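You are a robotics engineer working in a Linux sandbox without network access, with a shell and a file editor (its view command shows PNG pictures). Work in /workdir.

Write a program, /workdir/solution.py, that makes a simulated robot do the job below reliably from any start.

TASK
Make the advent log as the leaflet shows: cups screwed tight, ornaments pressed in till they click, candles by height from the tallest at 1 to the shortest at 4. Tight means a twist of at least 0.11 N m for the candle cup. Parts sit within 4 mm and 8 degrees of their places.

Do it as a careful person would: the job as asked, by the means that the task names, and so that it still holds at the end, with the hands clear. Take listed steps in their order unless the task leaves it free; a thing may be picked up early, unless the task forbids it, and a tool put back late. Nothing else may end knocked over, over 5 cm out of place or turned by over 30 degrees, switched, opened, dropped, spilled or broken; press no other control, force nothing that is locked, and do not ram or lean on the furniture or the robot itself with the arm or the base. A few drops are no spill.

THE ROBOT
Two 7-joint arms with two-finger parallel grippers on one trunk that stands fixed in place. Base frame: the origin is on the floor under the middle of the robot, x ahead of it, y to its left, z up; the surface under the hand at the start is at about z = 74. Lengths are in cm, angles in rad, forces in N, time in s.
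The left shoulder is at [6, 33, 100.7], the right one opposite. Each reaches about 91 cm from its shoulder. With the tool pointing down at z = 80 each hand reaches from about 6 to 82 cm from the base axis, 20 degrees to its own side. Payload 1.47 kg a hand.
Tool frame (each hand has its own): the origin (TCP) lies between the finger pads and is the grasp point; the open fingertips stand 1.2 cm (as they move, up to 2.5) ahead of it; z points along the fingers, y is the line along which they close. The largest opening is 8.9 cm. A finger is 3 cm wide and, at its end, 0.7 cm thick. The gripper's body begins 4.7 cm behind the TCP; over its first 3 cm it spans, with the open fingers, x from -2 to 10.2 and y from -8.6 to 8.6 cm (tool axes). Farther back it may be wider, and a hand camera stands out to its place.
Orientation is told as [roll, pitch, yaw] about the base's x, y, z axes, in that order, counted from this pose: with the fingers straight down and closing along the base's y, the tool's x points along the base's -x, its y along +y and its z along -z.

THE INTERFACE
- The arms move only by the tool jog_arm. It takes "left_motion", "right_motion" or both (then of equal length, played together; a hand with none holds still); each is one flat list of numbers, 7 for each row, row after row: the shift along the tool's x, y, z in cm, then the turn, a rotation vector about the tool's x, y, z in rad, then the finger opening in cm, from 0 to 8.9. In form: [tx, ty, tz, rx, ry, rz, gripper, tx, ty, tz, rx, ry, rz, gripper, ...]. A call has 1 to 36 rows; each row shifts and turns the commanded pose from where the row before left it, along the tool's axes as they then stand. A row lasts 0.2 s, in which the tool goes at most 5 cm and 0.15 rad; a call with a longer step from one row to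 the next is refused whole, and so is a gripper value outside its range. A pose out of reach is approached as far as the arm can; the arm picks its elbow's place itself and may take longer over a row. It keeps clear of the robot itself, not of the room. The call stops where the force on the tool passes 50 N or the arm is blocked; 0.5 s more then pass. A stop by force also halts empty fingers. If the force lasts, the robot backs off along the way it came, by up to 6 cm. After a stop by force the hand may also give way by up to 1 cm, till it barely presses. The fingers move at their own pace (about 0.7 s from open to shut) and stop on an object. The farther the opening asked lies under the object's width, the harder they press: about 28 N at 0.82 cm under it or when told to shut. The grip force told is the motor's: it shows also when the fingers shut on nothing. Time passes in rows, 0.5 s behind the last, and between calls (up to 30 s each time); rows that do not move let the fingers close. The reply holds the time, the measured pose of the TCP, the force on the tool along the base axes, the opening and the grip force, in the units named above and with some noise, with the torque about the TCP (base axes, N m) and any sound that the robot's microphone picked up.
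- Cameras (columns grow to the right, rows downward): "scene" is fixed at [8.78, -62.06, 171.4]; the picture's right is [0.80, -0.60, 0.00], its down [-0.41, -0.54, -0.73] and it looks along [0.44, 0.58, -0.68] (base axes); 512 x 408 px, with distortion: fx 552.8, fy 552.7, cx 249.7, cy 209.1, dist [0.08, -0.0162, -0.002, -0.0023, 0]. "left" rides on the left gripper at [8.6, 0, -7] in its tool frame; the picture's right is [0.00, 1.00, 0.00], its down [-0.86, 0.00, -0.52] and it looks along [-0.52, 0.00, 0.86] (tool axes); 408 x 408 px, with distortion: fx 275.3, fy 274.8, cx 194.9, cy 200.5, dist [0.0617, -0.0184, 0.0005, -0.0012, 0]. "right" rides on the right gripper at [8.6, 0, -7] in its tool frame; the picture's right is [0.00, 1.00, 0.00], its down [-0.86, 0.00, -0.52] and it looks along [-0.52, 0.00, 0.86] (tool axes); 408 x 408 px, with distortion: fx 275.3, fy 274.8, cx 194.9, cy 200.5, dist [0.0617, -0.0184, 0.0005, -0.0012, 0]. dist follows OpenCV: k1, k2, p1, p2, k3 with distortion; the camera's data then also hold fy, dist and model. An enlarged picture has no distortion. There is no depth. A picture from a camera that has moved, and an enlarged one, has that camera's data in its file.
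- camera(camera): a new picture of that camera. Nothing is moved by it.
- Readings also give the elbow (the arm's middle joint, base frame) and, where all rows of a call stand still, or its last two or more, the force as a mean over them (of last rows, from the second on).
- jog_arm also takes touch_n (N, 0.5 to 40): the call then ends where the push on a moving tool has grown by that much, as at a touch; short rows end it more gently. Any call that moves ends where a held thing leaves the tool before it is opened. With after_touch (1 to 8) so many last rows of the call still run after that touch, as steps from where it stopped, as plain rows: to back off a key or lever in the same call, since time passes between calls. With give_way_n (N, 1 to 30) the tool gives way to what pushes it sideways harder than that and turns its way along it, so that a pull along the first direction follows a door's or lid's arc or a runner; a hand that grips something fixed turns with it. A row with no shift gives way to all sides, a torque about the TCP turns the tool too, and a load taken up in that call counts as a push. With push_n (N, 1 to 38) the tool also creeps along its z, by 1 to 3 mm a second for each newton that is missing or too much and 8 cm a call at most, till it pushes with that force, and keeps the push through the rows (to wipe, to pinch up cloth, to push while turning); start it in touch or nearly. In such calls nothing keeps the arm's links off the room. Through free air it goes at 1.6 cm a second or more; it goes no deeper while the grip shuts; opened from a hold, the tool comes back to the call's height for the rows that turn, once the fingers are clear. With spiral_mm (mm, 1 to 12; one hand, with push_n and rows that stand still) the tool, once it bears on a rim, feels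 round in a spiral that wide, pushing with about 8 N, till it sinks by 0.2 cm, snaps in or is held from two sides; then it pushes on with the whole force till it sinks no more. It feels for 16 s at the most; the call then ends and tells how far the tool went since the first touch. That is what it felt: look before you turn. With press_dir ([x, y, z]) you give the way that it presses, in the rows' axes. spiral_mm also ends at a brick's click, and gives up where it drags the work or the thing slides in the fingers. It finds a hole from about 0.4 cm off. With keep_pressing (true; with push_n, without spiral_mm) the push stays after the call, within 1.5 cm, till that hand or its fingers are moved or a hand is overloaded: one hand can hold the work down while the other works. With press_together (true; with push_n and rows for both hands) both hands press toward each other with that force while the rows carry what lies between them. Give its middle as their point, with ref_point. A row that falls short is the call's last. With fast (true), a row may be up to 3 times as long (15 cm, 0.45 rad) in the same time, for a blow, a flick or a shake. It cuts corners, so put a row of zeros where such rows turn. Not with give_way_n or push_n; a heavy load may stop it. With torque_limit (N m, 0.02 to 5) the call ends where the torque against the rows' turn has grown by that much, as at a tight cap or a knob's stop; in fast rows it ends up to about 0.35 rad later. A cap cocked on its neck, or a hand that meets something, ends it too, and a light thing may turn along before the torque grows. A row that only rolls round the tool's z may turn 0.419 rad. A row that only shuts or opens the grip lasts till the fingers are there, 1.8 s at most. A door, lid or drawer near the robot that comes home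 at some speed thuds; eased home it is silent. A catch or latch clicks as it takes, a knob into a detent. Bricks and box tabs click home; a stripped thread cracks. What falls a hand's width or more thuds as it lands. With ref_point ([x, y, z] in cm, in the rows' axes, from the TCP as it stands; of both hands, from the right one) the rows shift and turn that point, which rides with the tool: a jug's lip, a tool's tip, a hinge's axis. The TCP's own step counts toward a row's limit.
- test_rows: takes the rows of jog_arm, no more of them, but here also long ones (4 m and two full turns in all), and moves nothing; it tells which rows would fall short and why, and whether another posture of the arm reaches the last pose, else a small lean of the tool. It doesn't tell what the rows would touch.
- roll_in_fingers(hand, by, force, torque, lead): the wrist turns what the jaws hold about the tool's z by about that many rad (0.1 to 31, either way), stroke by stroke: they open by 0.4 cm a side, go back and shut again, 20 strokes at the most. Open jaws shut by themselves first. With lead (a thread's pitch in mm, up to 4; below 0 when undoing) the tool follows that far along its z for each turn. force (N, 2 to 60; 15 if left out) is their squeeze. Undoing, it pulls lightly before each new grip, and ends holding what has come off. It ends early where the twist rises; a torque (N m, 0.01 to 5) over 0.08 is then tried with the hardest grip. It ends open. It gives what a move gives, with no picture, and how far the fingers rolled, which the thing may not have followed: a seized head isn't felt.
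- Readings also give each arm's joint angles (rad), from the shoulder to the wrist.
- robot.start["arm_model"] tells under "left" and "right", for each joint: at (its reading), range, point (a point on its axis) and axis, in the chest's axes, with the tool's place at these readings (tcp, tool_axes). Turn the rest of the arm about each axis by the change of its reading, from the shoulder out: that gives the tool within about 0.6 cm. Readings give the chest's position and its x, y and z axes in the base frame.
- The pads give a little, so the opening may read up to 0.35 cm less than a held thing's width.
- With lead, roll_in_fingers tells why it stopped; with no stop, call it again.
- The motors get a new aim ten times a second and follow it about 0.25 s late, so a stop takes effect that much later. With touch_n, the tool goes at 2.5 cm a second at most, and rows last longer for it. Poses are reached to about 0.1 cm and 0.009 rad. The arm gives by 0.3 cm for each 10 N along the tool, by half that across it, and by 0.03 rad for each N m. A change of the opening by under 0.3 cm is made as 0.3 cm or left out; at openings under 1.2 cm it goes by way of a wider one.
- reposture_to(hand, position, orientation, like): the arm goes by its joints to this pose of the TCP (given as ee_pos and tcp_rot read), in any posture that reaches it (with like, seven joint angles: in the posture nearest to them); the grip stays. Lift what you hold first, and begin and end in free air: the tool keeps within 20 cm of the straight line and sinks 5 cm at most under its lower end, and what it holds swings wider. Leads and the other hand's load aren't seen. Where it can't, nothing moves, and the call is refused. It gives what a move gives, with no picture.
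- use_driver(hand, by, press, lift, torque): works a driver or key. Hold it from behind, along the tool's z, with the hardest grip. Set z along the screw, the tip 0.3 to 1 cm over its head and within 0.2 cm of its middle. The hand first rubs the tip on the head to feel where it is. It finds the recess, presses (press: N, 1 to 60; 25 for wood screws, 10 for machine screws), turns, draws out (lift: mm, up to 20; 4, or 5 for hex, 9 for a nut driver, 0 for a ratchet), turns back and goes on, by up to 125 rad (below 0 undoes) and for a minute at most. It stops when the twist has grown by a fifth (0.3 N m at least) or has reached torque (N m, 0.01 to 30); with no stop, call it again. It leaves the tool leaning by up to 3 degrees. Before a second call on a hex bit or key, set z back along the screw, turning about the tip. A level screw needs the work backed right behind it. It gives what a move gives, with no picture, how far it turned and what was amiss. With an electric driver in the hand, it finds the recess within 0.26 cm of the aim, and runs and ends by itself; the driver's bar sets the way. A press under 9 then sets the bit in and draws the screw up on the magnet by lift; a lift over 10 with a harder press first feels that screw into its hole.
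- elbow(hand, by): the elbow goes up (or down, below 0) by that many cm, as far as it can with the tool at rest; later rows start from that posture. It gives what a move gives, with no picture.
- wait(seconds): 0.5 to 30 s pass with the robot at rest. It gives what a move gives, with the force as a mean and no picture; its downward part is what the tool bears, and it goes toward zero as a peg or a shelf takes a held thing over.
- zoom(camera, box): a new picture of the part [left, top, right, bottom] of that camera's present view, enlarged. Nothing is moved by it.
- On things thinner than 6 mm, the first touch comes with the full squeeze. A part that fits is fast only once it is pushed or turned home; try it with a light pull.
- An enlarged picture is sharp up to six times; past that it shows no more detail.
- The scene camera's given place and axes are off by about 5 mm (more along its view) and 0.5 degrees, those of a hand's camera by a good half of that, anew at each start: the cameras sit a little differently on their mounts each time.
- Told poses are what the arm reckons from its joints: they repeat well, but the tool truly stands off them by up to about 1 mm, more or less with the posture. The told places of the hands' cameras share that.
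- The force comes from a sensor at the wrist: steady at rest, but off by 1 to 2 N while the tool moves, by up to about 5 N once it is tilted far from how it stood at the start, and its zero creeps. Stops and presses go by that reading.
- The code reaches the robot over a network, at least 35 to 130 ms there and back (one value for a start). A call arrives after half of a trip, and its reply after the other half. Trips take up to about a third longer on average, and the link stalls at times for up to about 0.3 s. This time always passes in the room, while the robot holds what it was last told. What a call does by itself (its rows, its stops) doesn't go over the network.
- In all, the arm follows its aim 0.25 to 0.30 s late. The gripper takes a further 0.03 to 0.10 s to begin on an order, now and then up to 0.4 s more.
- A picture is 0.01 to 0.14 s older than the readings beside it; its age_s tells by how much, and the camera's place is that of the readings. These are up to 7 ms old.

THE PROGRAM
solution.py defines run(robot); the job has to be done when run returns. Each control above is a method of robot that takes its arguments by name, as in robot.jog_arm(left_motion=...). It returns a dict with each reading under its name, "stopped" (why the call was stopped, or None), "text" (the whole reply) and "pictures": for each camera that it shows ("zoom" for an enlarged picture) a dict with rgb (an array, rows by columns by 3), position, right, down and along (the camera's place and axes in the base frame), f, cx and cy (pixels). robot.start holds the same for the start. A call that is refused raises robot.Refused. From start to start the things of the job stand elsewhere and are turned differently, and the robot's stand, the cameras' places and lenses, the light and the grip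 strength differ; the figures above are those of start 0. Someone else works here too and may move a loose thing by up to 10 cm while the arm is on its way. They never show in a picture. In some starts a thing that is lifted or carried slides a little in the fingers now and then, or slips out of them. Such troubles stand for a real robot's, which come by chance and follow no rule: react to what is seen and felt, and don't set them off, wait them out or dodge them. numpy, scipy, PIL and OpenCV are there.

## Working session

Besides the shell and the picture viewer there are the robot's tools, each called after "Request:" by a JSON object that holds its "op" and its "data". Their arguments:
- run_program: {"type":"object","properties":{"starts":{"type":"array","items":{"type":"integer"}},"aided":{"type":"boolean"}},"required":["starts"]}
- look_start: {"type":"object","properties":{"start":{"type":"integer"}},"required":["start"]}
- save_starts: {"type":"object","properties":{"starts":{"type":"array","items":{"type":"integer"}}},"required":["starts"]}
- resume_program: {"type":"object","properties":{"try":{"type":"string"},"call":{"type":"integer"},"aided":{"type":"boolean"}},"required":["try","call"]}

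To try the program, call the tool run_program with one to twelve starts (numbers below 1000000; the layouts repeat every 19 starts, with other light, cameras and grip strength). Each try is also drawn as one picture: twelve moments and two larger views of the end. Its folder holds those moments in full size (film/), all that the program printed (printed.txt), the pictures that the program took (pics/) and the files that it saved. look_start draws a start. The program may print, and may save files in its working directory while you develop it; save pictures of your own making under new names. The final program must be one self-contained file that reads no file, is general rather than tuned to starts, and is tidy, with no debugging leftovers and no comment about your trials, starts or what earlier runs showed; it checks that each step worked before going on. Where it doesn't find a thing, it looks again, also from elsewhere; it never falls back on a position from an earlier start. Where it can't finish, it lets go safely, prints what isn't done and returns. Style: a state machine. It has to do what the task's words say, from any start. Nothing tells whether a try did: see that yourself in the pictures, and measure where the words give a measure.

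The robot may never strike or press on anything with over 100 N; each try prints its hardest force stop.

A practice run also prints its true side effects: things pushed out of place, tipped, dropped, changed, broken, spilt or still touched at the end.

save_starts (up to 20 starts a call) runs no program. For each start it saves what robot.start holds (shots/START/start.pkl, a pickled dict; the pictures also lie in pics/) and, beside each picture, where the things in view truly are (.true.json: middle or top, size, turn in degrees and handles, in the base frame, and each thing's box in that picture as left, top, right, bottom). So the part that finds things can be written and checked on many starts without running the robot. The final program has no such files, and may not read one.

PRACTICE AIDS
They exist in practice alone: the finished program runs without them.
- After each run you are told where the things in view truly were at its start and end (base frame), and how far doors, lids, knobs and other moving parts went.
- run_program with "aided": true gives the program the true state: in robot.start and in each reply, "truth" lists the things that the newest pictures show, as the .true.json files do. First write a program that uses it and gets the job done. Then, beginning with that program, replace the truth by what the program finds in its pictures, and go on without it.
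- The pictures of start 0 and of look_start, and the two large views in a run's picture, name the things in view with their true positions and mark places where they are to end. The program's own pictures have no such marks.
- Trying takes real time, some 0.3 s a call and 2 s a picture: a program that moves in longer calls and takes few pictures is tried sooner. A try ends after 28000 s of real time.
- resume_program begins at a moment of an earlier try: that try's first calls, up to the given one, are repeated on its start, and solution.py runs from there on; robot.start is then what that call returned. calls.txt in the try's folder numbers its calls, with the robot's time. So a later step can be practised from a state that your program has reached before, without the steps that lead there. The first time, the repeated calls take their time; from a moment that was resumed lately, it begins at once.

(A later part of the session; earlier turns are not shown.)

```bash
cd /workdir; ls; wc -l src/*; cat build.sh; cat src/a_head.py src/b_parts.py
```

```text
__pycache__
build.sh
dbg.py
dev.py
devlib.py
dlib.py
ds.py
e1.py
e2.py
e3.py
ed.py
exp.py
hl.py
kin.py
lg.sh
lw.py
mont.py
pics
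runs
sh.sh
shots
solution.py
src
src_021_backup
start0
sv.py
t1.py
t10.py
t11.py
t12.py
t13.py
t14.py
t15.py
t16.py
t17.py
t18.py
t19.py
t2.py
t20.py
t21.py
t22.py
t23.py
t24.py
t25.py
t26.py
t27.py
t28.py
t29.py
t3.py
t30.py
t31.py
t32.py
t33.py
t34.py
t35.py
t4.py
t40.py
t41.py
t42.py
t43.py
t44.py
t45.py
t5.py
t6.py
t7.py
t8.py
t9.py
v
x1.py
x2.py
x3.py
   138 src/a_head.py
    87 src/b_parts.py
   105 src/c_view.py
   287 src/d_scene.py
   340 src/e_find.py
   243 src/f_arm.py
   487 src/g_plan.py
   173 src/h_bench.py
   366 src/i_job.py
  2226 total
#!/bin/sh
cd /workdir; cat src/*.py > solution.py
[ "$1" = dev ] && cat dbg.py $2 >> solution.py
python3 -m py_compile solution.py && wc -l solution.py
"""Builds the advent log that the leaflet shows, with two arms and their hand cameras.

The job is a state machine (class Job, at the end). Lengths are in cm, angles in rad, forces in N.
"""
import functools
import itertools
import math
from dataclasses import dataclass, field, replace

import cv2
import numpy as np
from scipy.ndimage import uniform_filter
from scipy.optimize import least_squares
from scipy.sparse.csgraph import dijkstra
from scipy.spatial.distance import cdist
from scipy.spatial.transform import Rotation

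cv2.setNumThreads(1)

HANDS = ('left', 'right')
SIDE = {'left': 1, 'right': -1}
UP = np.array([0.0, 0.0, 1.0])

TABLE = 74.0
WORK_AREA = np.array([[28.0, -56.0], [90.0, 56.0]])
BOARD_SIZE = np.array([18.0, 20.0, 1.6])
SHEET_WIDTH, SHEET_LENGTH, SHEET_LEAN, STAND_DEPTH = 42.0, 29.7, math.radians(27), 19.3

# The log's own frame lies in its top face; x points to the hole between the numbers 1 and 2.
LOG_RADIUS, LOG_HEIGHT, STUD_HEIGHT, PEG_LENGTH = 10.8, 4.5, 0.8, 1.1
LOG_TOP = TABLE + LOG_HEIGHT
CUP_FLOOR, CUP_RIM, THREAD_LENGTH, THREAD_LEAD = 1.2, 2.8, 0.3, 0.1
STUDS = [(4.7, 4.7), (4.7, -4.7), (-4.7, -4.7), (-4.7, 4.7)]
HOLES = {'cone': [(7.78, 0.0), (-7.78, 0.0)], 'toadstool': [(0.0, 7.78), (0.0, -7.78)], 'star': [(0.0, 0.0)]}
DIGITS = [
    [(3.16, 7.49), (5.05, 7.49), (4.59, 7.93)],
    [(4.59, -7.02), (4.97, -7.2), (5.08, -7.59), (4.95, -7.95), (4.53, -8.06), (4.17, -7.88), (3.16, -7.02),
     (3.16, -8.16)],
    [(-4.77, -7.02), (-5.03, -7.38), (-5.03, -7.8), (-4.74, -8.11), (-4.35, -8.11), (-4.09, -7.9), (-4.02, -7.54),
     (-3.91, -7.9), (-3.6, -8.06), (-3.29, -7.88), (-3.16, -7.46), (-3.34, -7.1)],
    [(-5.05, 7.25), (-3.19, 7.25), (-4.51, 8.19), (-4.51, 6.87)],
]


# ---------------------------------------------------------------- geometry

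def unit(v):
    return v / np.maximum(np.linalg.norm(v, axis=-1, keepdims=True), 1e-9)


def turn(rotvec):
    return Rotation.from_rotvec(rotvec).as_matrix()


def rotvec_of(matrix):
    return Rotation.from_matrix(matrix).as_rotvec()


def angle_between(a, b):
    return np.arccos(np.clip(np.sum(a * b, axis=-1), -1, 1))


def leaning(tilt, heading, spin=0.0):
    """Axes whose z leans by tilt from the vertical toward heading."""
    return Rotation.from_euler('ZYZ', [heading, tilt, spin]).as_matrix()


def grid(*axes):
    return np.stack(np.meshgrid(*axes, indexing='ij'), -1).reshape(-1, len(axes))


def span(half, step):
    return np.arange(-round(half / step), round(half / step) + 1) * step


def ramp(x, zero, one):
    return np.clip((x - zero) / (one - zero), 0, 1)


@dataclass
class Pose:
    p: np.ndarray
    R: np.ndarray

    def __matmul__(self, other):
        return Pose(self.p + self.R @ other.p, self.R @ other.R)

    def __call__(self, points):
        return np.asarray(points, float) @ self.R.T + self.p

    @property
    def axis(self):
        return self.R[:, 2]

    def inverse(self):
        return Pose(-self.R.T @ self.p, self.R.T)

    def shifted(self, by):
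        return Pose(self.p + by, self.R)

    def turned(self, rotvec, about):
        R = turn(rotvec)
        return Pose(about + R @ (self.p - about), R @ self.R)


def flat(x, y, z, yaw=0.0):
    return Pose(np.array([x, y, z], float), turn(UP * yaw))


def yaw_of(pose):
    return math.atan2(pose.R[1, 0], pose.R[0, 0])


@dataclass
class Solid:
    """A box (three half sizes) or a cylinder along z (radius, half length)."""
    pose: Pose
    half: tuple

    def distance(self, points):
        local = (points - self.pose.p) @ self.pose.R
        if len(self.half) == 2:
            local = np.stack([np.hypot(local[..., 0], local[..., 1]), local[..., 2]], -1)
        out = np.abs(local) - self.half
        return np.linalg.norm(np.maximum(out, 0), axis=-1) + np.minimum(out.max(-1), 0)

    def moved(self, pose):
        return Solid(pose @ self.pose, self.half)


def rod(z0, z1, radius):
    return Solid(flat(0, 0, (z0 + z1) / 2), (radius, (z1 - z0) / 2))


def lathe(*profile):
    """Corners of a round body from (height, radius) pairs."""
    a = np.linspace(0, 2 * np.pi, 24, endpoint=False)
    return np.vstack([np.c_[r * np.cos(a), r * np.sin(a), np.full(24, z)] for z, r in profile])


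# ---------------------------------------------------------------- the parts

@dataclass(eq=False)
class Kind:
    """A part's shape. Its z runs from its foot to its head."""
    name: str
    colour: str
    pieces: list        # (colour, corners of a convex piece)
    solids: list        # what the hand has to keep clear of
    body: float         # height of the middle of what shows its colour
    lying: float        # tilt at which it rests on its side
    loose: float = 1.0  # how deep its peg goes into the log before it has to be pressed

    @property
    def family(self):
        return self.name.split()[-1]

    @property
    def corners(self):
        return np.vstack([corners for _, corners in self.pieces])

    @property
    def length(self):
        return self.corners[:, 2].max()


def star_points(middle, outer, inner, thickness):
    for k in range(5):
        a = (k + np.array([0, -0.5, 0, 0.5])) * 2 * np.pi / 5
        r = np.array([0, inner, outer, inner])
        yield 'brass', np.vstack([np.c_[r * np.sin(a), np.full(4, y), middle + r * np.cos(a)]
                                  for y in (-thickness / 2, thickness / 2)])


def candle(name, height):
    return Kind(name + ' candle', 'red', [('red', lathe((0, 0.98), (height - 0.7, 0.98), (height, 0.28)))],
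                [rod(0, height - 0.2, 1.0)], height / 2, math.pi / 2)


PEG = ('peg', lathe((0, 0.2), (0.12, 0.28), (PEG_LENGTH, 0.28)))
CUP = Kind('cup', 'brass',
           [('brass', lathe((0, 1.33), (0.8, 1.33))), ('brass', lathe((0.8, 1.19), (2.4, 1.2))),
            ('brass', lathe((2.4, 1.2), (2.74, 1.46), (2.8, 1.46)))],
           [rod(0, 2.4, 1.35), rod(2.4, 2.8, 1.5)], 1.4, math.radians(86))
CONE = Kind('cone', 'brown',
            [PEG, ('brown', lathe((1.15, 0.75), (1.6, 1.3), (2.3, 1.41), (3.2, 1.32), (4.4, 0.96), (5.47, 0.28)))],
            [rod(0, 1.1, 0.3), rod(1.1, 4.0, 1.45), rod(4.0, 5.5, 1.0)], 3.0, math.radians(105))
TOADSTOOL = Kind('toadstool', 'red',
                 [PEG, ('pale', lathe((1.1, 0.77), (1.6, 0.8), (3.05, 0.58))),
                  ('red', lathe((3.05, 1.63), (3.4, 1.6), (3.95, 1.37), (4.45, 0.88), (4.7, 0.25)))],
                 [rod(0, 1.1, 0.3), rod(1.1, 3.0, 0.8), rod(3.0, 4.0, 1.65), rod(4.0, 4.7, 1.2)], 3.7,
                 math.radians(99), 0.55)
STAR = Kind('star', 'brass',
            [PEG, ('brass', lathe((1.1, 0.77), (2.25, 0.77), (2.6, 0.28))), ('brass', lathe((2.6, 0.27), (7.5, 0.27))),
             *star_points(8.33, 2.56, 1.17, 0.78)],
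            [rod(0, 7.5, 0.3), rod(1.1, 2.4, 0.8), Solid(Pose(8.33 * UP, turn([np.pi / 2, 0, 0])), (2.5, 0.4))],
            8.33, math.radians(93))
CANDLES = [candle('tallest', 12.5), candle('tall', 10.0), candle('short', 7.5), candle('shortest', 5.0)]
KIT = [CUP] * 4 + [CONE] * 2 + [TOADSTOOL] * 2 + [STAR] + CANDLES


@dataclass(eq=False)
class Part:
    kind: Kind
    pose: Pose
    views: list = field(default_factory=list)

    @property
    def middle(self):
        return self.pose(UP * self.kind.body)

    @property
    def tilt(self):
        return angle_between(self.pose.axis, UP)

    @property
    def solids(self):
        return [solid.moved(self.pose) for solid in self.kind.solids]

    @property
    def frame(self):
        """Its pose; for a round part, spun so that y is level."""
        if self.kind is STAR:
            return self.pose
        return Pose(self.pose.p, leaning(self.tilt, math.atan2(self.pose.axis[1], self.pose.axis[0])))
```

```bash
cd /workdir; cat src/i_job.py
```

```text
# ---------------------------------------------------------------- the job

TIGHT = 0.135
HARDEST_PUSH = 38.0
ASIDE = 0.42
MOST_TROUBLES, MOST_ROUNDS = 16, 90


class Job:
    """The state machine. Each state is a method that does one step, checks it and gives the next state."""

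    def __init__(self, robot):
        self.refused = robot.Refused
        self.bench = Bench(robot)
        self.scene = self.bench.scene
        self.troubles = self.rounds = self.surveys = 0
        self.misses = 0         # how often the part in hand has failed to go in
        self.arm = None         # the arm at work
        self.slot = None        # the slot being fastened
        self.stuck = []         # planners of the parts that cannot be taken where they lie
        self.transfer = None    # the move under way
        self.tool = None        # where the tool goes next
        self.way_out = None     # while the fingers are among things: where they are free again
        self.taken_at = None    # where the tool took the part that it holds
        self.held = None        # that part's pose in the tool's frame

    def run(self):
        state = self.survey
        while state:
            try:
                state = state()
            except (Trouble, self.refused) as trouble:
                print(f'{state.__name__}: {trouble}')
                self.troubles += 1
                state = self.recover if self.troubles < MOST_TROUBLES else self.give_up

    # ---- finding out what to do

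    def survey(self):
        bench, scene = self.bench, self.scene
        aims = np.array(SURVEY_AIMS) + SURVEY_SHIFTS[self.surveys % len(SURVEY_SHIFTS)]
        self.surveys += 1
        wholes, views = bench.look_round(*aims[0])
        close = bench.locate_log(views)
        scene.boards, scene.leaflet = find_furniture(wholes, scene.log)
        require(scene.leaflet, 'the leaflet is not to be seen')
        placed = [slot for slot in scene.slots if slot.part]
        scene.parts = [slot.part for slot in placed]
        for slot in placed:
            if not (slot.fast or bench.confirm(slot.part, close)):
                scene.parts.remove(slot.part)
                slot.part = None
        scene.parts += find_parts(views + close, scene, scene.missing, scene.parts)
        for aim in aims[1:]:
            if scene.missing:
                views += bench.look_round(*aim)[1]
                scene.parts += find_parts(views + close, scene, scene.missing, scene.parts)
        for part in scene.loose_parts:
            scene.take_in(part)
        return self.choose

    def choose(self):
        scene = self.scene
        slots = [slot for slot in scene.slots if not slot.done]
        if not slots:
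            return self.inspect
        self.rounds += 1
        if self.rounds > MOST_ROUNDS:
            return self.give_up
        slots = [slot for slot in slots if slot.kind.family == slots[0].kind.family]
        for self.slot in slots:
            if self.slot.part:
                return self.screw if self.slot.kind is CUP else self.press
        parts = [part for part in scene.loose_parts if any(part.kind is slot.kind for slot in slots)]
        require(parts, f'no {slots[0].kind.name} is to be seen')
        for part in parts:
            if part.tilt > 0.1 and not part.views:
                self.bench.examine(part)
        parts.sort(key=lambda part: (part.tilt < 0.1, part.kind.length))
        planners = [Planner(scene, self.bench.rooms(part), part) for part in parts]
        for level, planner in itertools.product(range(4), planners):
            self.transfer = planner.best(level)
            if self.transfer:
                return self.approach
        self.stuck = planners
        return self.nudge

    # ---- moving a part

    def approach(self):
        part, pick, take = self.transfer.part, self.transfer.pick, self.transfer.take
        self.go(pick.arm, pick.before(take), pick.opening[take])
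        pose = self.look_again(part, f'the {part.kind.name} is not where it was')
        shift = (pose(UP * part.kind.body) - part.middle) * [1, 1, 0]
        self.tool, part.pose = pick.tool(take).shifted(shift), pose
        return self.grasp if np.linalg.norm(shift) < 0.5 else self.choose

    def grasp(self):
        arm, part, holds = self.arm, self.transfer.part, self.transfer.pick.holds
        self.reach_in(self.tool)
        arm.grip(0)
        require(abs(arm.width - holds.width[self.transfer.take[0]]) < 0.45, f'the {part.kind.name} was not caught well')
        self.taken_at, self.held, self.misses = arm.pose, arm.pose.inverse() @ part.frame, 0
        self.scene.parts.remove(part)
        self.way_out = None
        came_free = arm.shift(UP * lift_of(part.kind), step=0.5, touch_n=12)
        require(arm.holding, f'the {part.kind.name} has slipped out')
        require(came_free, f'the {part.kind.name} did not come free')
        return self.carry

    def carry(self):
        transfer = self.transfer
        self.bench.travel(self.arm, transfer.place.above(transfer.put), part_balls(transfer.part.kind, self.held))
        require(self.arm.holding, f'the {transfer.part.kind.name} has slipped out')
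        self.tool = transfer.place.tool(transfer.put)
        return self.align if transfer.goal.pose.axis[2] > 0.99 else self.lower

    def align(self):
        """Measures how the part sits in the fingers, and aims it at its goal."""
        arm, goal, kind = self.arm, self.transfer.goal, self.transfer.part.kind
        on_log = self.scene.log.inverse() @ goal.pose
        pose = self.bench.measure_held(arm, Part(kind, arm.pose @ self.held))
        self.held, goal.pose = arm.pose.inverse() @ pose, self.scene.log @ on_log if goal.depth else goal.pose
        twist = np.cross(pose.axis, UP)
        if kind is STAR and goal.slot:
            twist += UP * ((yaw_of(goal.pose) - yaw_of(pose) + np.pi / 2) % np.pi - np.pi / 2)
        self.tool = arm.pose.turned(twist, pose.p).shifted(goal.pose.p - pose.p)
        require(line_posture(arm, self.bench.room(arm), arm.q, self.tool, padded_hand(arm.width)) is not None,
                f'the {kind.name} sits too badly in the fingers')
        return self.lower

    def lower(self):
        """Sets the part down. Where it meets the rim of its hole, stud or cup, it is tried a little to each side.

        If the hand is pushed aside instead, the part has tipped in the fingers and has to be measured anew."""
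        arm, goal, kind, clicks = self.arm, self.transfer.goal, self.transfer.part.kind, self.arm.clicks
        sides = (0.2 + 0.12 * self.misses) * turn(np.outer(SPINS[2 * self.misses % 4::4], UP))[:, :, 0]
        for side in [np.zeros(3), *sides]:
            tool = self.tool.shifted(side)
            arm.move(tool.shifted(UP * (goal.depth + 0.5)), step=1.0)
            down = self.ease_in(tool) if goal.depth else self.set_down(tool)
            require(arm.holding, f'the {kind.name} has slipped out')
            aside = np.linalg.norm((arm.pose.p - tool.p)[:2])
            if down and aside < ASIDE:
                if goal.slot:
                    goal.slot.fast = arm.clicks > clicks
                return self.release
            arm.shift(UP * (tool.p[2] + goal.depth + 0.5 - arm.aim.p[2]), step=0.5)
            if aside > 0.6 * ASIDE:
                break
        self.misses += 1
        require(self.misses < 3, f'the {kind.name} does not go down')
        arm.shift(UP * (lift_of(kind) - goal.depth - 0.5), step=1.0)
        return self.align if goal.depth else self.lower

    def release(self):
        arm, transfer, part = self.arm, self.transfer, self.transfer.part
        part.pose, part.views = self.scene.resting(part.kind, arm.pose @ self.held, transfer.goal.depth), []
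        if transfer.goal.slot and transfer.goal.slot.fast:
            part.pose = part.pose.shifted(UP * (part.kind.loose - PEG_LENGTH))
            transfer.goal.slot.part = part
        self.scene.parts.append(part)
        self.way_out = way_back(arm, self.bench.room(arm), transfer.place.opening[transfer.put])
        self.let_go(transfer.place.opening[transfer.put])
        if part.tilt < 0.1:
            part.pose = self.look_again(part, f'the {part.kind.name} did not stay where it was put')
            self.scene.take_in(part)
        self.transfer = None
        return self.choose

    def nudge(self):
        """Pushes a part that cannot be taken to where there is more room."""
        nudge = next(filter(None, map(best_nudge, self.stuck)), None)
        require(nudge, f'no way to take the {self.stuck[0].kind.name}')
        self.go(nudge.arm, nudge.q, 0)
        self.reach_in(nudge.tool)
        self.arm.shift(nudge.stroke, step=0.3, touch_n=5)
        self.arm.shift(-0.5 * unit(nudge.stroke))
        self.way_out = self.arm.aim.shifted(UP * ABOVE)
        self.let_go(0)
        self.troubles += 1
        return self.survey

    # ---- fastening

    def screw(self):
        """Turns the cup down its stud in long strokes, and tightens it with a short one."""
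        cup, opening = self.slot.part, 4.0
        point = self.scene.seat(self.slot).p + UP * (CUP_RIM - 1.3)
        options = [(strain[run].mean() - len(run) / 6, arm, poses[run[0]], q[run[0]], 0.1 * (len(run) - 1))
                   for arm, room in self.bench.rooms(cup).items()
                   for poses, q, strain in from_above(arm, room, point, opening, (0, 5, 10, 15, 20))
                   if len(run := longest_run(np.isfinite(strain))) > 8]
        require(options, f'no room to turn {self.slot.name}')
        _, arm, first, q, stroke = min(options, key=lambda option: option[0])
        first = first.shifted(self.come_over(arm, q, opening))
        self.reach_in(first)
        turned, seated = 0.0, False
        while not self.slot.fast:
            require(turned < 1.6 * 2 * np.pi * THREAD_LENGTH / THREAD_LEAD, f'{self.slot.name} does not get tight')
            arm.move(first)
            slack = arm.torque[2]
            arm.grip(0)
            require(abs(arm.width - 2.9) < 0.3, f'{self.slot.name} was not caught well')
            seated = seated or not arm.twist(stroke, lead=THREAD_LEAD, torque_limit=0.06)
            if seated and clockwise(first, arm.pose) < stroke - 0.6:
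                missing = TIGHT + 0.02 - np.clip(slack - arm.torque[2], 0, 0.1)
                seated = not arm.twist(0.6, step=0.04, torque_limit=float(missing))
                arm.rest(3)
                self.slot.fast = slack - arm.torque[2] > TIGHT
            turned += max(clockwise(first, arm.pose), 0.5)
            arm.grip(opening)
            if not self.slot.fast:
                arm.twist(-clockwise(first, arm.aim))
        cup.pose = self.scene.seat(self.slot)
        self.way_out = arm.aim.shifted(-ABOVE * arm.aim.axis)
        self.let_go(opening)
        return self.choose

    def press(self):
        """Pushes on the ornament with shut fingers till it clicks, holding them plumb against the arm's give."""
        part = self.slot.part
        top = self.scene.seat(self.slot).p + UP * part.kind.length
        options = [(strain[k] + 0.3 * np.abs(q[k] - arm.q).max() + (arm is not self.arm), arm, poses[k], q[k])
                   for arm, room in self.bench.rooms(part).items()
                   for poses, q, strain in from_above(arm, room, top, 0, (0, 4, 8, 13, 17))
                   for k in np.flatnonzero(np.isfinite(strain))]
        require(options, f'no room to press the {self.slot.name}')
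        _, arm, pose, q = min(options, key=lambda option: option[0])
        self.come_over(arm, q, 0)
        self.way_out = pose.shifted(-ABOVE * pose.axis)
        arm.move(pose.shifted(UP * (PEG_LENGTH - part.kind.loose + 0.8)))
        slack, clicks, drift = arm.force, arm.clicks, np.zeros(3)
        arm.move(pose.shifted(-0.2 * UP), step=0.15, touch_n=3)
        for _ in range(18):
            off, push = pose.p - arm.pose.p, (arm.force - slack)[2]
            if arm.clicks > clicks or push > HARDEST_PUSH or np.linalg.norm(off) > 0.8:
                break
            drift += 0.4 * off * [1, 1, 0]
            if not arm.shift(drift + 0.6 * off * [1, 1, 0] - 0.25 * UP):
                break
        self.slot.full_pushes += push > 0.8 * HARDEST_PUSH and abs(off[2]) < 0.2
        self.slot.fast = arm.clicks > clicks or self.slot.full_pushes > 1
        arm.move(pose.shifted(UP * 0.3), step=0.5)
        self.let_go(0)
        require(self.slot.fast, f'the {self.slot.name} did not click')
        part.pose = part.pose.shifted(UP * (top[2] - part.kind.length - part.pose.p[2]))
        return self.choose

    # ---- the end, and what to do when a step fails

    def inspect(self):
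        """A last look at the log from four sides."""
        bench, scene = self.bench, self.scene
        views = bench.look_at_log(scene.log.p + UP * 5)
        log, sightings = fit_log(views, scene.log, 0.6)
        require(sightings >= 3, 'the log is not where it was')
        scene.move_log(log)
        for slot in scene.slots:
            pose = bench.confirm(slot.part, views)
            require(slot.fast or pose and scene.fits(slot, pose), f'the {slot.name} is not in its place')
        for arm in bench.arms:
            bench.park(arm)
        return self.finish

    def recover(self):
        """Puts back what is held and draws the hand away, for a new look at everything."""
        arm = self.arm
        if self.held and arm.holding:
            pick, take = self.transfer.pick, self.transfer.take
            arm.shift(UP * lift_of(pick.kind), touch_n=12)
            try:
                self.bench.travel(arm, pick.above(take), part_balls(pick.kind, self.held))
                arm.move(self.taken_at.shifted(UP * 1.8), step=0.5, touch_n=4)
                self.ease_in(self.taken_at)
            except Trouble as trouble:
                print(f'recover: {trouble}')
                arm.shift(UP * (TABLE + 2 - arm.aim.p[2]), step=0.4, touch_n=4)
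            self.way_out = way_back(arm, self.bench.room(arm), arm.width + 0.8)
        if self.way_out:
            self.let_go(arm.width + 0.8 if arm.holding else arm.opening)
        if self.transfer:
            self.bench.shunned += [self.transfer.pick.tool(self.transfer.take),
                                   self.transfer.place.tool(self.transfer.put)]
        self.held = self.transfer = None
        return self.survey

    def give_up(self):
        try:
            self.recover()
            for arm in self.bench.arms:
                self.bench.park(arm)
        except (Trouble, self.refused) as trouble:
            print(f'give_up: {trouble}')
        return self.finish

    def finish(self):
        left = [slot.name for slot in self.scene.slots if not slot.done]
        print('Not done: ' + ', '.join(left) if left else 'The advent log is made.')
        return None

    # ---- what several states do alike

    def go(self, arm, q, opening):
        self.arm = arm
        self.bench.free(arm)
        arm.grip(opening)
        self.bench.travel(arm, q)

    def come_over(self, arm, q, opening):
        """Goes to the part that is to be fastened; gives how far off its seat it is seen."""
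        otherwise = f'the {self.slot.name} is not in its place'
        self.go(arm, q, opening)
        off = (self.look_again(self.slot.part, otherwise).p - self.scene.seat(self.slot).p) * [1, 1, 0]
        require(np.linalg.norm(off) < 0.85, otherwise)
        return off

    def look_again(self, part, otherwise):
        pose = self.bench.confirm(part, [self.bench.close_up(self.arm, part.middle, part.kind.length + 5)])
        require(pose, otherwise)
        return pose

    def reach_in(self, tool):
        arm, self.way_out = self.arm, self.arm.aim
        untouched = arm.move(tool, step=0.5, touch_n=6)
        require(np.linalg.norm(arm.pose.p - tool.p) < 0.35, 'the fingers did not get to their place')
        if not untouched:
            arm.shift(-0.15 * tool.axis)

    def set_down(self, tool):
        self.arm.move(tool.shifted(-0.4 * UP), step=0.15, touch_n=3)
        return self.arm.pose.p[2] - tool.p[2] < 1.5

    def ease_in(self, tool):
        """Lowers what is held to that pose, giving way sideways, and pushes the harder the farther it has sunk."""
        arm, clicks = self.arm, self.arm.clicks
        arm.rest(3)
        slack = arm.force
        arm.move(tool, step=0.15, touch_n=2.5)
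        touched = arm.pose.p[2]
        for _ in range(25):
            load, sunk = arm.force - slack, touched - arm.pose.p[2]
            if arm.pose.p[2] - tool.p[2] < 0.06 or load[2] > min(7.5 + 10 * sunk, 12) or arm.clicks > clicks:
                break
            if np.linalg.norm((arm.pose.p - tool.p)[:2]) > ASIDE or not arm.shift(0.04 * load * [1, 1, 0] - 0.12 * UP):
                break
        down = arm.pose.p[2] - tool.p[2] < 0.25 or arm.clicks > clicks
        if (arm.force - slack)[2] > 2:
            arm.move(arm.pose)
        return down

    def let_go(self, opening):
        way_out, self.way_out, self.held = self.way_out, None, None
        self.arm.grip(opening)
        require(self.arm.move(way_out, step=1.0), 'the hand did not get clear')


def clockwise(first, pose):
    """How far the tool has turned from its first pose, seen from above."""
    return (yaw_of(first) - yaw_of(pose) + 0.3) % (2 * np.pi) - 0.3


def run(robot):
    Job(robot).run()
```

```bash
cd /workdir; cat src/d_scene.py src/h_bench.py
```

```text
# ---------------------------------------------------------------- finding the log, the boards and the leaflet

MARK_STEP = 0.05
LOG_MARKS = [np.array([hole]) for holes in HOLES.values() for hole in holes] + [np.array(d) for d in DIGITS]


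def draw_marks(marks, middle, half, step, yaw=0.0):
    """A picture of holes and digits as they lie on the log, round that middle."""
    n = round(half / step)
    image = np.zeros((2 * n + 1, 2 * n + 1), np.uint8)
    for mark in marks:
        points = np.round((((mark - middle) @ turn(UP * yaw)[:2, :2].T) / step + n) * 16).astype(np.int32)
        if len(mark) == 1:
            cv2.circle(image, points[0].tolist(), round(0.3 / step * 16), 255, -1, cv2.LINE_AA, 4)
        else:
            cv2.polylines(image, [points], False, 255, max(1, round(0.2 / step)), cv2.LINE_AA, 4)
    return cv2.GaussianBlur(image.astype(np.float32) / 255, (0, 0), 1.2)


def dark_marks(view, plane, half, step):
    """Small dark things on a bright ground, as they lie in that plane."""
    image = view.on_plane(view.rgb[..., 0].astype(np.float32), plane, half, step)
    n = round(0.5 / step) * 2 + 1
    ground = cv2.morphologyEx(image, cv2.MORPH_CLOSE, np.ones((n, n), np.uint8))
    return ramp(1 - image / (ground + 1), 0.2, 0.7) * ramp(ground, 70, 110)


def area_plane(z):
    return flat(*WORK_AREA.mean(0), z), np.ptp(WORK_AREA, axis=0) / 2


def area_point(index, step):
    """x and y of a (row, column) in a picture of the work area."""
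    return WORK_AREA[0] + np.array(index)[::-1] * step


def gather(views, images, z, step):
    """The mean of what the views show over the work area at height z."""
    plane, half = area_plane(z)
    total = sum(view.on_plane(image, plane, half, step) for view, image in zip(views, images))
    return total[..., :-1] / (total[..., -1:] + 0.5)


def peak(image):
    return np.unravel_index(np.argmax(image), image.shape)


def wood_and_bark(view):
    maps, seen = view.colours(), 1 - view.robot_mask().astype(np.float32)
    return np.dstack([maps['wood'], np.maximum(maps['brown'], maps['black']), np.ones_like(seen)]) * seen[..., None]


def find_log(views):
    """Rough poses that the log may have: a wooden disc in a ring of bark, turned as its holes and digits tell."""
    step = 0.5
    seen = gather(views, map(wood_and_bark, views), LOG_TOP, step)
    r = np.hypot(*np.meshgrid(span(12, step), span(12, step)))
    disc, ring = (r < LOG_RADIUS - 1).astype(np.float32), (abs(r - LOG_RADIUS + 0.2) < 0.4).astype(np.float32)
    score = (cv2.filter2D(seen[..., 0], -1, disc / disc.sum(), borderType=cv2.BORDER_CONSTANT)
             + cv2.filter2D(seen[..., 1] - seen[..., 0], -1, ring / ring.sum(), borderType=cv2.BORDER_CONSTANT))
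    plane, step, turns = flat(*area_point(peak(score), step), LOG_TOP), 0.1, np.radians(np.arange(0, 360, 3))
    inside = np.hypot(*np.meshgrid(span(11.8, step), span(11.8, step))) < LOG_RADIUS - 0.8
    marks = sorted((dark_marks(view, plane, 11.8, step) * inside for view in views if view.shows(plane.p, 5)),
                   key=np.sum)[-6:]
    if score.max() < 0.4 or not marks:
        return []
    seen = cv2.GaussianBlur(np.mean(marks, 0), (0, 0), 1.5)
    fits = np.array([cv2.matchTemplate(seen, draw_marks(LOG_MARKS, 0, 9.8, step, yaw), cv2.TM_CCOEFF_NORMED)
                     for yaw in turns])
    guesses = []
    for _ in range(6):
        k, row, column = peak(fits)
        guesses.append(flat(*(plane.p[:2] + np.array([column, row]) * step - 2.0), LOG_TOP, turns[k]))
        fits[np.cos(turns - turns[k]) > 0.95] = -1
    return guesses


def sight_marks(view, log, reach):
    """(place on the log, pixel) of each hole and digit seen within reach of where it should be."""
    found = []
    for mark in LOG_MARKS:
        middle = (mark.min(0) + mark.max(0)) / 2
        plane, half = log @ flat(*middle, 0), 0.6 if len(mark) == 1 else 1.25
        if not view.shows(plane.p, -half):
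            continue
        fit = cv2.matchTemplate(dark_marks(view, plane, half + reach, MARK_STEP),
                                draw_marks([mark], middle, half, MARK_STEP), cv2.TM_CCOEFF_NORMED)
        row, column = peak(fit)
        if fit[row, column] < 0.8 or not (0 < row < len(fit) - 1 and 0 < column < len(fit) - 1):
            continue
        shift = [k + (c - a) / (2 * (2 * b - a - c) + 1e-9) for k, (a, b, c) in
                 ((column, fit[row, column - 1:column + 2]), (row, fit[row - 1:row + 2, column]))]
        found.append((np.append(middle, 0), view.project(plane([*(np.array(shift) * MARK_STEP - reach), 0]))))
    return found


def fit_log(views, log, off=1.2, play=0.0):
    """The log's exact pose, off the given one by that much at most, and how many sightings agree.

    With play, the cameras' mounts are fitted too, as ones that may be off by that much."""
    def unpack(x):
        for camera, mount, change in zip(cameras, mounts, x[3:].reshape(-1, 6)):
            camera.mount = mount @ Pose(change[:3], turn(change[3:]))
        return flat(x[0], x[1], LOG_TOP, x[2])

    def misses(x):
        pose = unpack(x)
        return np.vstack([(view.project(pose(places)) - pixels) / (view.scale(log.p) * 0.03 + 0.2)
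                          for view, places, pixels in sightings])

    cameras = list(dict.fromkeys(view.camera for view in views if play))
    mounts = [camera.mount for camera in cameras]
    x = np.r_[log.p[:2], yaw_of(log), np.zeros(6 * len(cameras))]
    start, doubt = x.copy(), np.r_[off / 3, off / 3, off / 30, np.tile([play] * 3 + [play / 60] * 3, len(cameras))]
    for reach in (off, 0.4):
        sightings = [(view, *map(np.array, zip(*found))) for view in views if (found := sight_marks(view, log, reach))]
        if not sightings:
            return log, 0
        x = least_squares(lambda x: np.r_[misses(x).ravel(), (x - start) / doubt], x, x_scale=doubt, loss='soft_l1').x
        log = unpack(x)
    return log, int(np.sum(np.linalg.norm(misses(x), axis=1) < 4))


def find_shape(seen, step, weight, half, yaws):
    """Where a flat shape fits best in a picture of the work area: (score, x, y, yaw).

    weight(x, y) is positive where the shape should show and negative where it should not."""
    def kernel(yaw, x, y):
        c, s = math.cos(yaw), math.sin(yaw)
        k = weight(c * x + s * y, c * y - s * x)
        return (k / np.abs(k).sum()).astype(np.float32)

    coarse, (x, y) = cv2.blur(seen, (3, 3))[::3, ::3].copy(), np.meshgrid(*[span(half, 3 * step)] * 2)
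    fits = np.array([cv2.filter2D(coarse, -1, kernel(yaw, x, y), borderType=cv2.BORDER_CONSTANT) for yaw in yaws])
    k, *index = peak(fits)
    x, y = np.meshgrid(*[span(half, step)] * 2)
    patch = cv2.getRectSubPix(cv2.copyMakeBorder(seen, *[len(x)] * 4, cv2.BORDER_CONSTANT), (len(x) + 8,) * 2,
                              (3 * int(index[1]) + len(x), 3 * int(index[0]) + len(x)))
    yaws = yaws[k] + np.radians(span(3, 0.5))
    fits = np.array([cv2.matchTemplate(patch, kernel(yaw, x, y), cv2.TM_CCORR) for yaw in yaws])
    k, *shift = peak(fits)
    return fits.max(), *area_point(3 * np.array(index) + shift - 4, step), yaws[k]


def log_corners(log):
    return log(lathe((-LOG_HEIGHT, LOG_RADIUS + 0.2), (0, LOG_RADIUS + 0.2)))


def surface_evidence(view, log):
    """For board and for paper: +1 where it shows, -1 where the ground shows, 0 where something hides it."""
    maps, hidden = view.colours(), view.robot_mask()
    view.paint(hidden, log_corners(log))
    seen = (1 - hidden) * np.clip(1 - maps['brass'] - maps['red'] - maps['black'], 0, 1)
    bright = ramp(view.rgb[..., 0] / np.float32(np.median(view.rgb[::4, ::4, 0]) + 1), 0.65, 0.85)
    return np.dstack([2 * maps['wood'] * bright - 1, 2 * maps['pale'] - 1, np.ones_like(seen)]) * seen[..., None]


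def find_furniture(views, log):
    """The boards and the leaflet's stand, each as a pose on the table."""
    def board_weight(x, y):
        out = np.maximum(abs(x) - BOARD_SIZE[0] / 2, abs(y) - BOARD_SIZE[1] / 2)
        return np.clip(-out / 0.2, -1, 1) * ramp(abs(out), 2.0, 1.0)

    def sheet_weight(x, y):
        out = np.maximum(-x, abs(y) - SHEET_WIDTH / 2)
        return np.clip(-out / 0.2, -1, 1) * ramp(out, 3.0, 2.0) * (abs(x) < 1.3)

    step, boards = 0.15, []
    evidence = [surface_evidence(view, log) for view in views]
    wood = gather(views, evidence, TABLE + BOARD_SIZE[2], step)[..., 0].copy()
    for _ in range(2):
        score, x, y, yaw = find_shape(wood, step, board_weight, 16, np.radians(np.arange(0, 180, 4)))
        if score > 0.25:
            boards.append(flat(x, y, TABLE, yaw))
            corners = boards[-1](np.array([[-1, -1, 0], [1, -1, 0], [1, 1, 0], [-1, 1, 0]]) * BOARD_SIZE / 2)
            cv2.fillConvexPoly(wood, np.round((corners[:, :2] - WORK_AREA[0]) / step).astype(np.int32), -1)
    paper = gather(views, evidence, TABLE, step)[..., 1].copy()
    score, x, y, yaw = find_shape(paper, step, sheet_weight, 25, np.radians(span(12, 2)))
    return boards, flat(x, y, TABLE, yaw) if score > 0.15 else None


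def stand_solids(leaflet, half_width):
    sheet = leaflet @ Pose(np.zeros(3), turn([0, SHEET_LEAN, 0])) @ flat(1.5, 0, SHEET_LENGTH / 2)
    return [Solid(sheet, (1.9, half_width, SHEET_LENGTH / 2)),
            Solid(leaflet @ flat(STAND_DEPTH / 2, 0, 0), (STAND_DEPTH / 2, half_width, 0.3))]


NEXT_WORKPLACE = Solid(flat(75, -81, TABLE), (22, 20, 23))


@dataclass(eq=False)
class Slot:
    """A place on the log and the state of the work there."""
    name: str
    kind: Kind
    seat: Pose
    part: Part = None
    fast: bool = False
    full_pushes: int = 0

    @property
    def done(self):
        return self.part and (self.fast or self.kind in CANDLES)


def leaflet_slots():
    """All slots, in the order of the leaflet's steps."""
    slots = [Slot(f'cup {k + 1}', CUP, flat(*stud, 0)) for k, stud in enumerate(STUDS)]
    slots += [Slot(kind.name, kind, flat(*hole, -PEG_LENGTH, np.pi / 2))
              for kind in (CONE, TOADSTOOL, STAR) for hole in HOLES[kind.name]]
    return slots + [Slot(kind.name, kind, flat(*stud, CUP_FLOOR)) for kind, stud in zip(CANDLES, STUDS)]


@dataclass
class Scene:
    """Where everything was last seen."""
    log: Pose = None
    boards: list = field(default_factory=list)
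    leaflet: Pose = None
    parts: list = field(default_factory=list)
    slots: list = field(default_factory=leaflet_slots)

    @property
    def board_solids(self):
        return [Solid(board.shifted(UP * BOARD_SIZE[2] / 2), BOARD_SIZE / 2) for board in self.boards]

    @property
    def leaflet_solids(self):
        return stand_solids(self.leaflet, SHEET_WIDTH / 2 + 0.5) if self.leaflet else []

    @property
    def platforms(self):
        return [rod(-LOG_HEIGHT, 0, LOG_RADIUS).moved(self.log), *self.board_solids] if self.log else []

    def solids(self, without=None):
        parts = [solid for part in self.parts if part is not without for solid in part.solids]
        return self.platforms + self.leaflet_solids + parts + [NEXT_WORKPLACE]

    def seat(self, slot):
        return self.log @ slot.seat

    @property
    def loose_parts(self):
        return [part for part in self.parts if all(slot.part is not part for slot in self.slots)]

    @property
    def missing(self):
        kinds = list(KIT)
        for part in self.parts:
            kinds.remove(part.kind)
        return kinds

    def fits(self, slot, pose):
        """Whether a part in that pose sits in the slot."""
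        seat = self.seat(slot)
        askew = slot.kind is STAR and abs(math.sin(yaw_of(pose) - yaw_of(seat))) > math.sin(math.radians(5))
        near = np.linalg.norm((pose.p - seat.p)[:2]) < 0.7 and abs(pose.p[2] - seat.p[2]) < 0.8
        return near and angle_between(pose.axis, UP) < 0.12 and not askew

    def take_in(self, part):
        """Notes a part that sits in its slot."""
        for slot in self.slots:
            if slot.kind is part.kind and not slot.part and self.fits(slot, part.pose):
                slot.part = part

    def resting(self, kind, pose, depth):
        """Where a part comes to rest that is let go in that pose, sunk in by that depth."""
        if pose.axis[2] < 0.97:
            return pose
        rise = {'cup': THREAD_LENGTH, 'candle': CUP_FLOOR}.get(kind.family, -kind.loose) if depth else 0.0
        return flat(*pose.p[:2], self.floor_under(pose.p) + rise, yaw_of(pose))

    def move_log(self, log):
        """What stands on the log goes with it."""
        for part in self.parts:
            if self.floor_under(part.pose.p, -1.0) == LOG_TOP:
                part.pose = log @ self.log.inverse() @ part.pose
        self.log = log

    def floor_under(self, point, margin=0.0):
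        """The height of the table, a board or the log at that place, or within the margin of it."""
        x, y = point[:2]
        tops = [solid.pose.p[2] + solid.half[-1] for solid in self.platforms
                if solid.distance(np.array([x, y, solid.pose.p[2]])) < margin]
        return max(tops, default=TABLE)


# ---------------------------------------------------------------- the two arms at the table

class Trouble(Exception):
    """A step did not go as planned."""


def require(condition, otherwise):
    if not condition:
        raise Trouble(otherwise)


# Whatever stands on the table keeps within these.
UNSEEN = [Solid(flat(70, 0, TABLE), (26, 56, 13.5)), *stand_solids(flat(74, 0, TABLE), 45)]
SURVEY_AIMS = ((63, 25), (46, 20), (66, 8))
SURVEY_SHIFTS = ((0, 0), (-4, -4), (2, -7), (-7, 2))
SURVEY_LOOKS = ((42, 30, 62), (40, 115, 70), (36, 190, 72))
LOG_LOOKS = ((30, 55, 50), (30, 125, 62))


class Bench:
    """The arms and what they know of the table: looking and moving about."""

    def __init__(self, robot):
        self.refused, self.scene = robot.Refused, Scene()
        self.arms, self.shunned = [Arm(robot, hand) for hand in HANDS], []

    def other(self, arm):
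        return self.arms[arm is self.arms[0]]

    def room(self, arm, without=None, wary=False):
        unseen = UNSEEN if wary or not self.scene.leaflet else []
        return Room(self.scene.solids(without) + unseen, self.other(arm).balls)

    def rooms(self, without=None):
        """The room that each arm has while the other is parked."""
        return {arm: Room(self.scene.solids(without), self.other(arm).balls_at(self.other(arm).home), self.shunned)
                for arm in self.arms}

    def try_travel(self, arm, q, load=None, wary=False):
        """Goes to a posture, by another way if the robot refuses a leg; False if there is no way."""
        barred, arrived = [], np.abs(q - arm.q).max() < 0.01
        while not arrived and len(barred) < 8:
            way = find_way(arm, self.room(arm, wary=wary), arm.q, q, padded_hand(arm.width, load), barred)
            if way is None:
                break
            for stop in way:
                try:
                    require(arm.take_posture(stop), f'the {arm.hand} arm was stopped on its way or lost its load')
                except self.refused:
                    barred.append([arm.q, stop])
                    break
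            else:
                arrived = True
        return arrived

    def travel(self, arm, q, load=None):
        require(self.try_travel(arm, q, load), f'no free way for the {arm.hand} arm')

    def look_from(self, arm, choices, wary=False):
        """Goes to the first of the postures that it can get to, and takes the fingers out of the camera's view."""
        require(any(self.try_travel(arm, q, wary=wary) for q in choices), f'no place for the {arm.hand} camera')
        if arm.opening < OPEN:
            arm.grip(OPEN)

    def park(self, arm):
        self.travel(arm, arm.home)

    def free(self, arm):
        """Gets the other arm out of this one's way."""
        self.park(self.other(arm))

    def view(self, arm, box):
        return View(arm.picture(box), arm.camera, np.vstack([arm.balls for arm in self.arms]))

    def close_up(self, arm, point, size):
        box = arm.box_round(point, size)
        require(box, f'the {arm.hand} camera does not point at the work')
        return self.view(arm, box)

    def face(self, arm, part, views, held=False):
        """Brings the arm to where its camera sees what the views so far do not tell of the part."""
        points = [*part.pose(np.outer((0, 0.5, 1.2), UP))] * held + [part.middle]
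        self.look_from(arm, viewpoints(arm, self.room(arm), self.room(arm, part), points,
                                       [view.pose.p for view in views], held))

    def read(self, view, part, held=False):
        """Makes a view ready for measuring one part."""
        read_colours(view, self.scene, part.middle, held)
        for other in self.scene.parts:
            if other is not part and view.shows(other.middle, other.kind.length):
                explain_away(other, view, None if may_hide(other, part, view.pose.p) else part)
        return view

    def look_round(self, x, y):
        """Whole pictures and enlarged quarters of the table round (x, y), from three places on each side."""
        wholes, quarters = [], []
        for arm in self.arms:
            self.free(arm)
            half = arm.lens['rgb'].shape[0] // 2
            for look in SURVEY_LOOKS:
                self.look_from(arm, [arm.posture_for((x, y * arm.side, TABLE), look)], wary=True)
                wholes.append(self.view(arm, (0, 0, 2 * half, 2 * half)))
                quarters += [self.view(arm, (*corner, *(corner + half))) for corner in grid((0, half), (0, half))]
            if arm.camera.white is None:
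                arm.camera.balance([view.rgb for view in wholes if view.camera is arm.camera])
        return wholes, quarters

    def look_at_log(self, point):
        """Close views of the log from two places on each side."""
        views = []
        for arm in self.arms[::-1]:
            self.free(arm)
            for look in LOG_LOOKS:
                self.look_from(arm, [arm.posture_for(point, look)], wary=True)
                views.append(self.close_up(arm, point, 2.4 * LOG_RADIUS + 1.5 * (point[2] - LOG_TOP)))
        return views

    def locate_log(self, views):
        """Finds the log and looks at it closely; the first time, its marks also tell how the cameras sit."""
        known, guesses = self.scene.log, find_log(views)
        require(guesses, 'the log is not to be seen')
        close = self.look_at_log(guesses[0].p + UP * 5 * bool(known))
        log = max([known] * bool(known) + guesses, key=lambda log: sum(len(sight_marks(v, log, 1.2)) for v in close))
        log, sightings = fit_log(views + close, log, play=0.0 if known else 0.3)
        require(sightings >= (6 if known else 20), 'the marks on the log are not clear')
        self.scene.move_log(log)
        return close

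    def measure_held(self, arm, part):
        """Measures a part in the fingers and the log under it, with the cameras of both hands; gives its pose."""
        watcher, wide, close = self.other(arm), [], []
        over_log = self.scene.floor_under(part.pose.p) == LOG_TOP
        for eye in (arm, *[watcher] * 4):
            if eye is watcher:
                self.face(watcher, part, close, held=True)
            close.append(self.close_up(eye, part.pose(UP * part.kind.length / 2), part.kind.length + 5))
            wide.append(self.close_up(eye, part.pose.p - 2 * UP, 3 * LOG_RADIUS))
            close[-1].camera = wide[-1].camera = replace(eye.camera)
            mask_finger(self.read(close[-1], part, held=True), arm.pose, arm.width)
            if len(close) > 2:
                log, sightings = fit_log(wide, self.scene.log, 0.5, 0.08) if over_log else (self.scene.log, np.inf)
                seen, pose = fit_held(part.kind, part.pose, close, arm.pose)
                if sightings > 2 and convincing(seen, 3.0) and np.linalg.norm(pose.p - part.pose.p) < 0.2:
                    break
        require(sightings >= 2, 'the log is not where it was')
        require(convincing(seen, 3.0, share=0.4), f'the {part.kind.name} is not to be made out in the fingers')
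        self.scene.move_log(log)
        self.park(watcher)
        return pose

    def confirm(self, part, views):
        """The pose in which the views show the part, near the one it should have; None if they do not show it."""
        for view in views:
            self.read(view, part)
        upright = part.tilt < 0.1
        pose = fit_part(part.kind, part.pose, views + part.views, self.scene, UPRIGHT if upright else FREE)
        return pose if convincing(support(views, part.kind, pose, self.scene), share=0.3) else None

    def examine(self, part):
        """Looks closely at a part from two sides, and from more if its pose is not yet clear."""
        arm, views = self.arms[int(part.middle[1] < 0)], []
        self.free(arm)
        for _ in range(4):
            self.face(arm, part, views)
            views.append(self.read(self.close_up(arm, part.middle, part.kind.length + 7), part))
            if len(views) > 1:
                seen, pose = best_pose(part.kind, [part.pose], views, self.scene)
                if convincing(seen, 4.0, share=0.72):
                    break
        require(convincing(seen, 4.0, share=0.4), f'the {part.kind.name} is not where it was')
        part.pose, part.views = pose, views
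```

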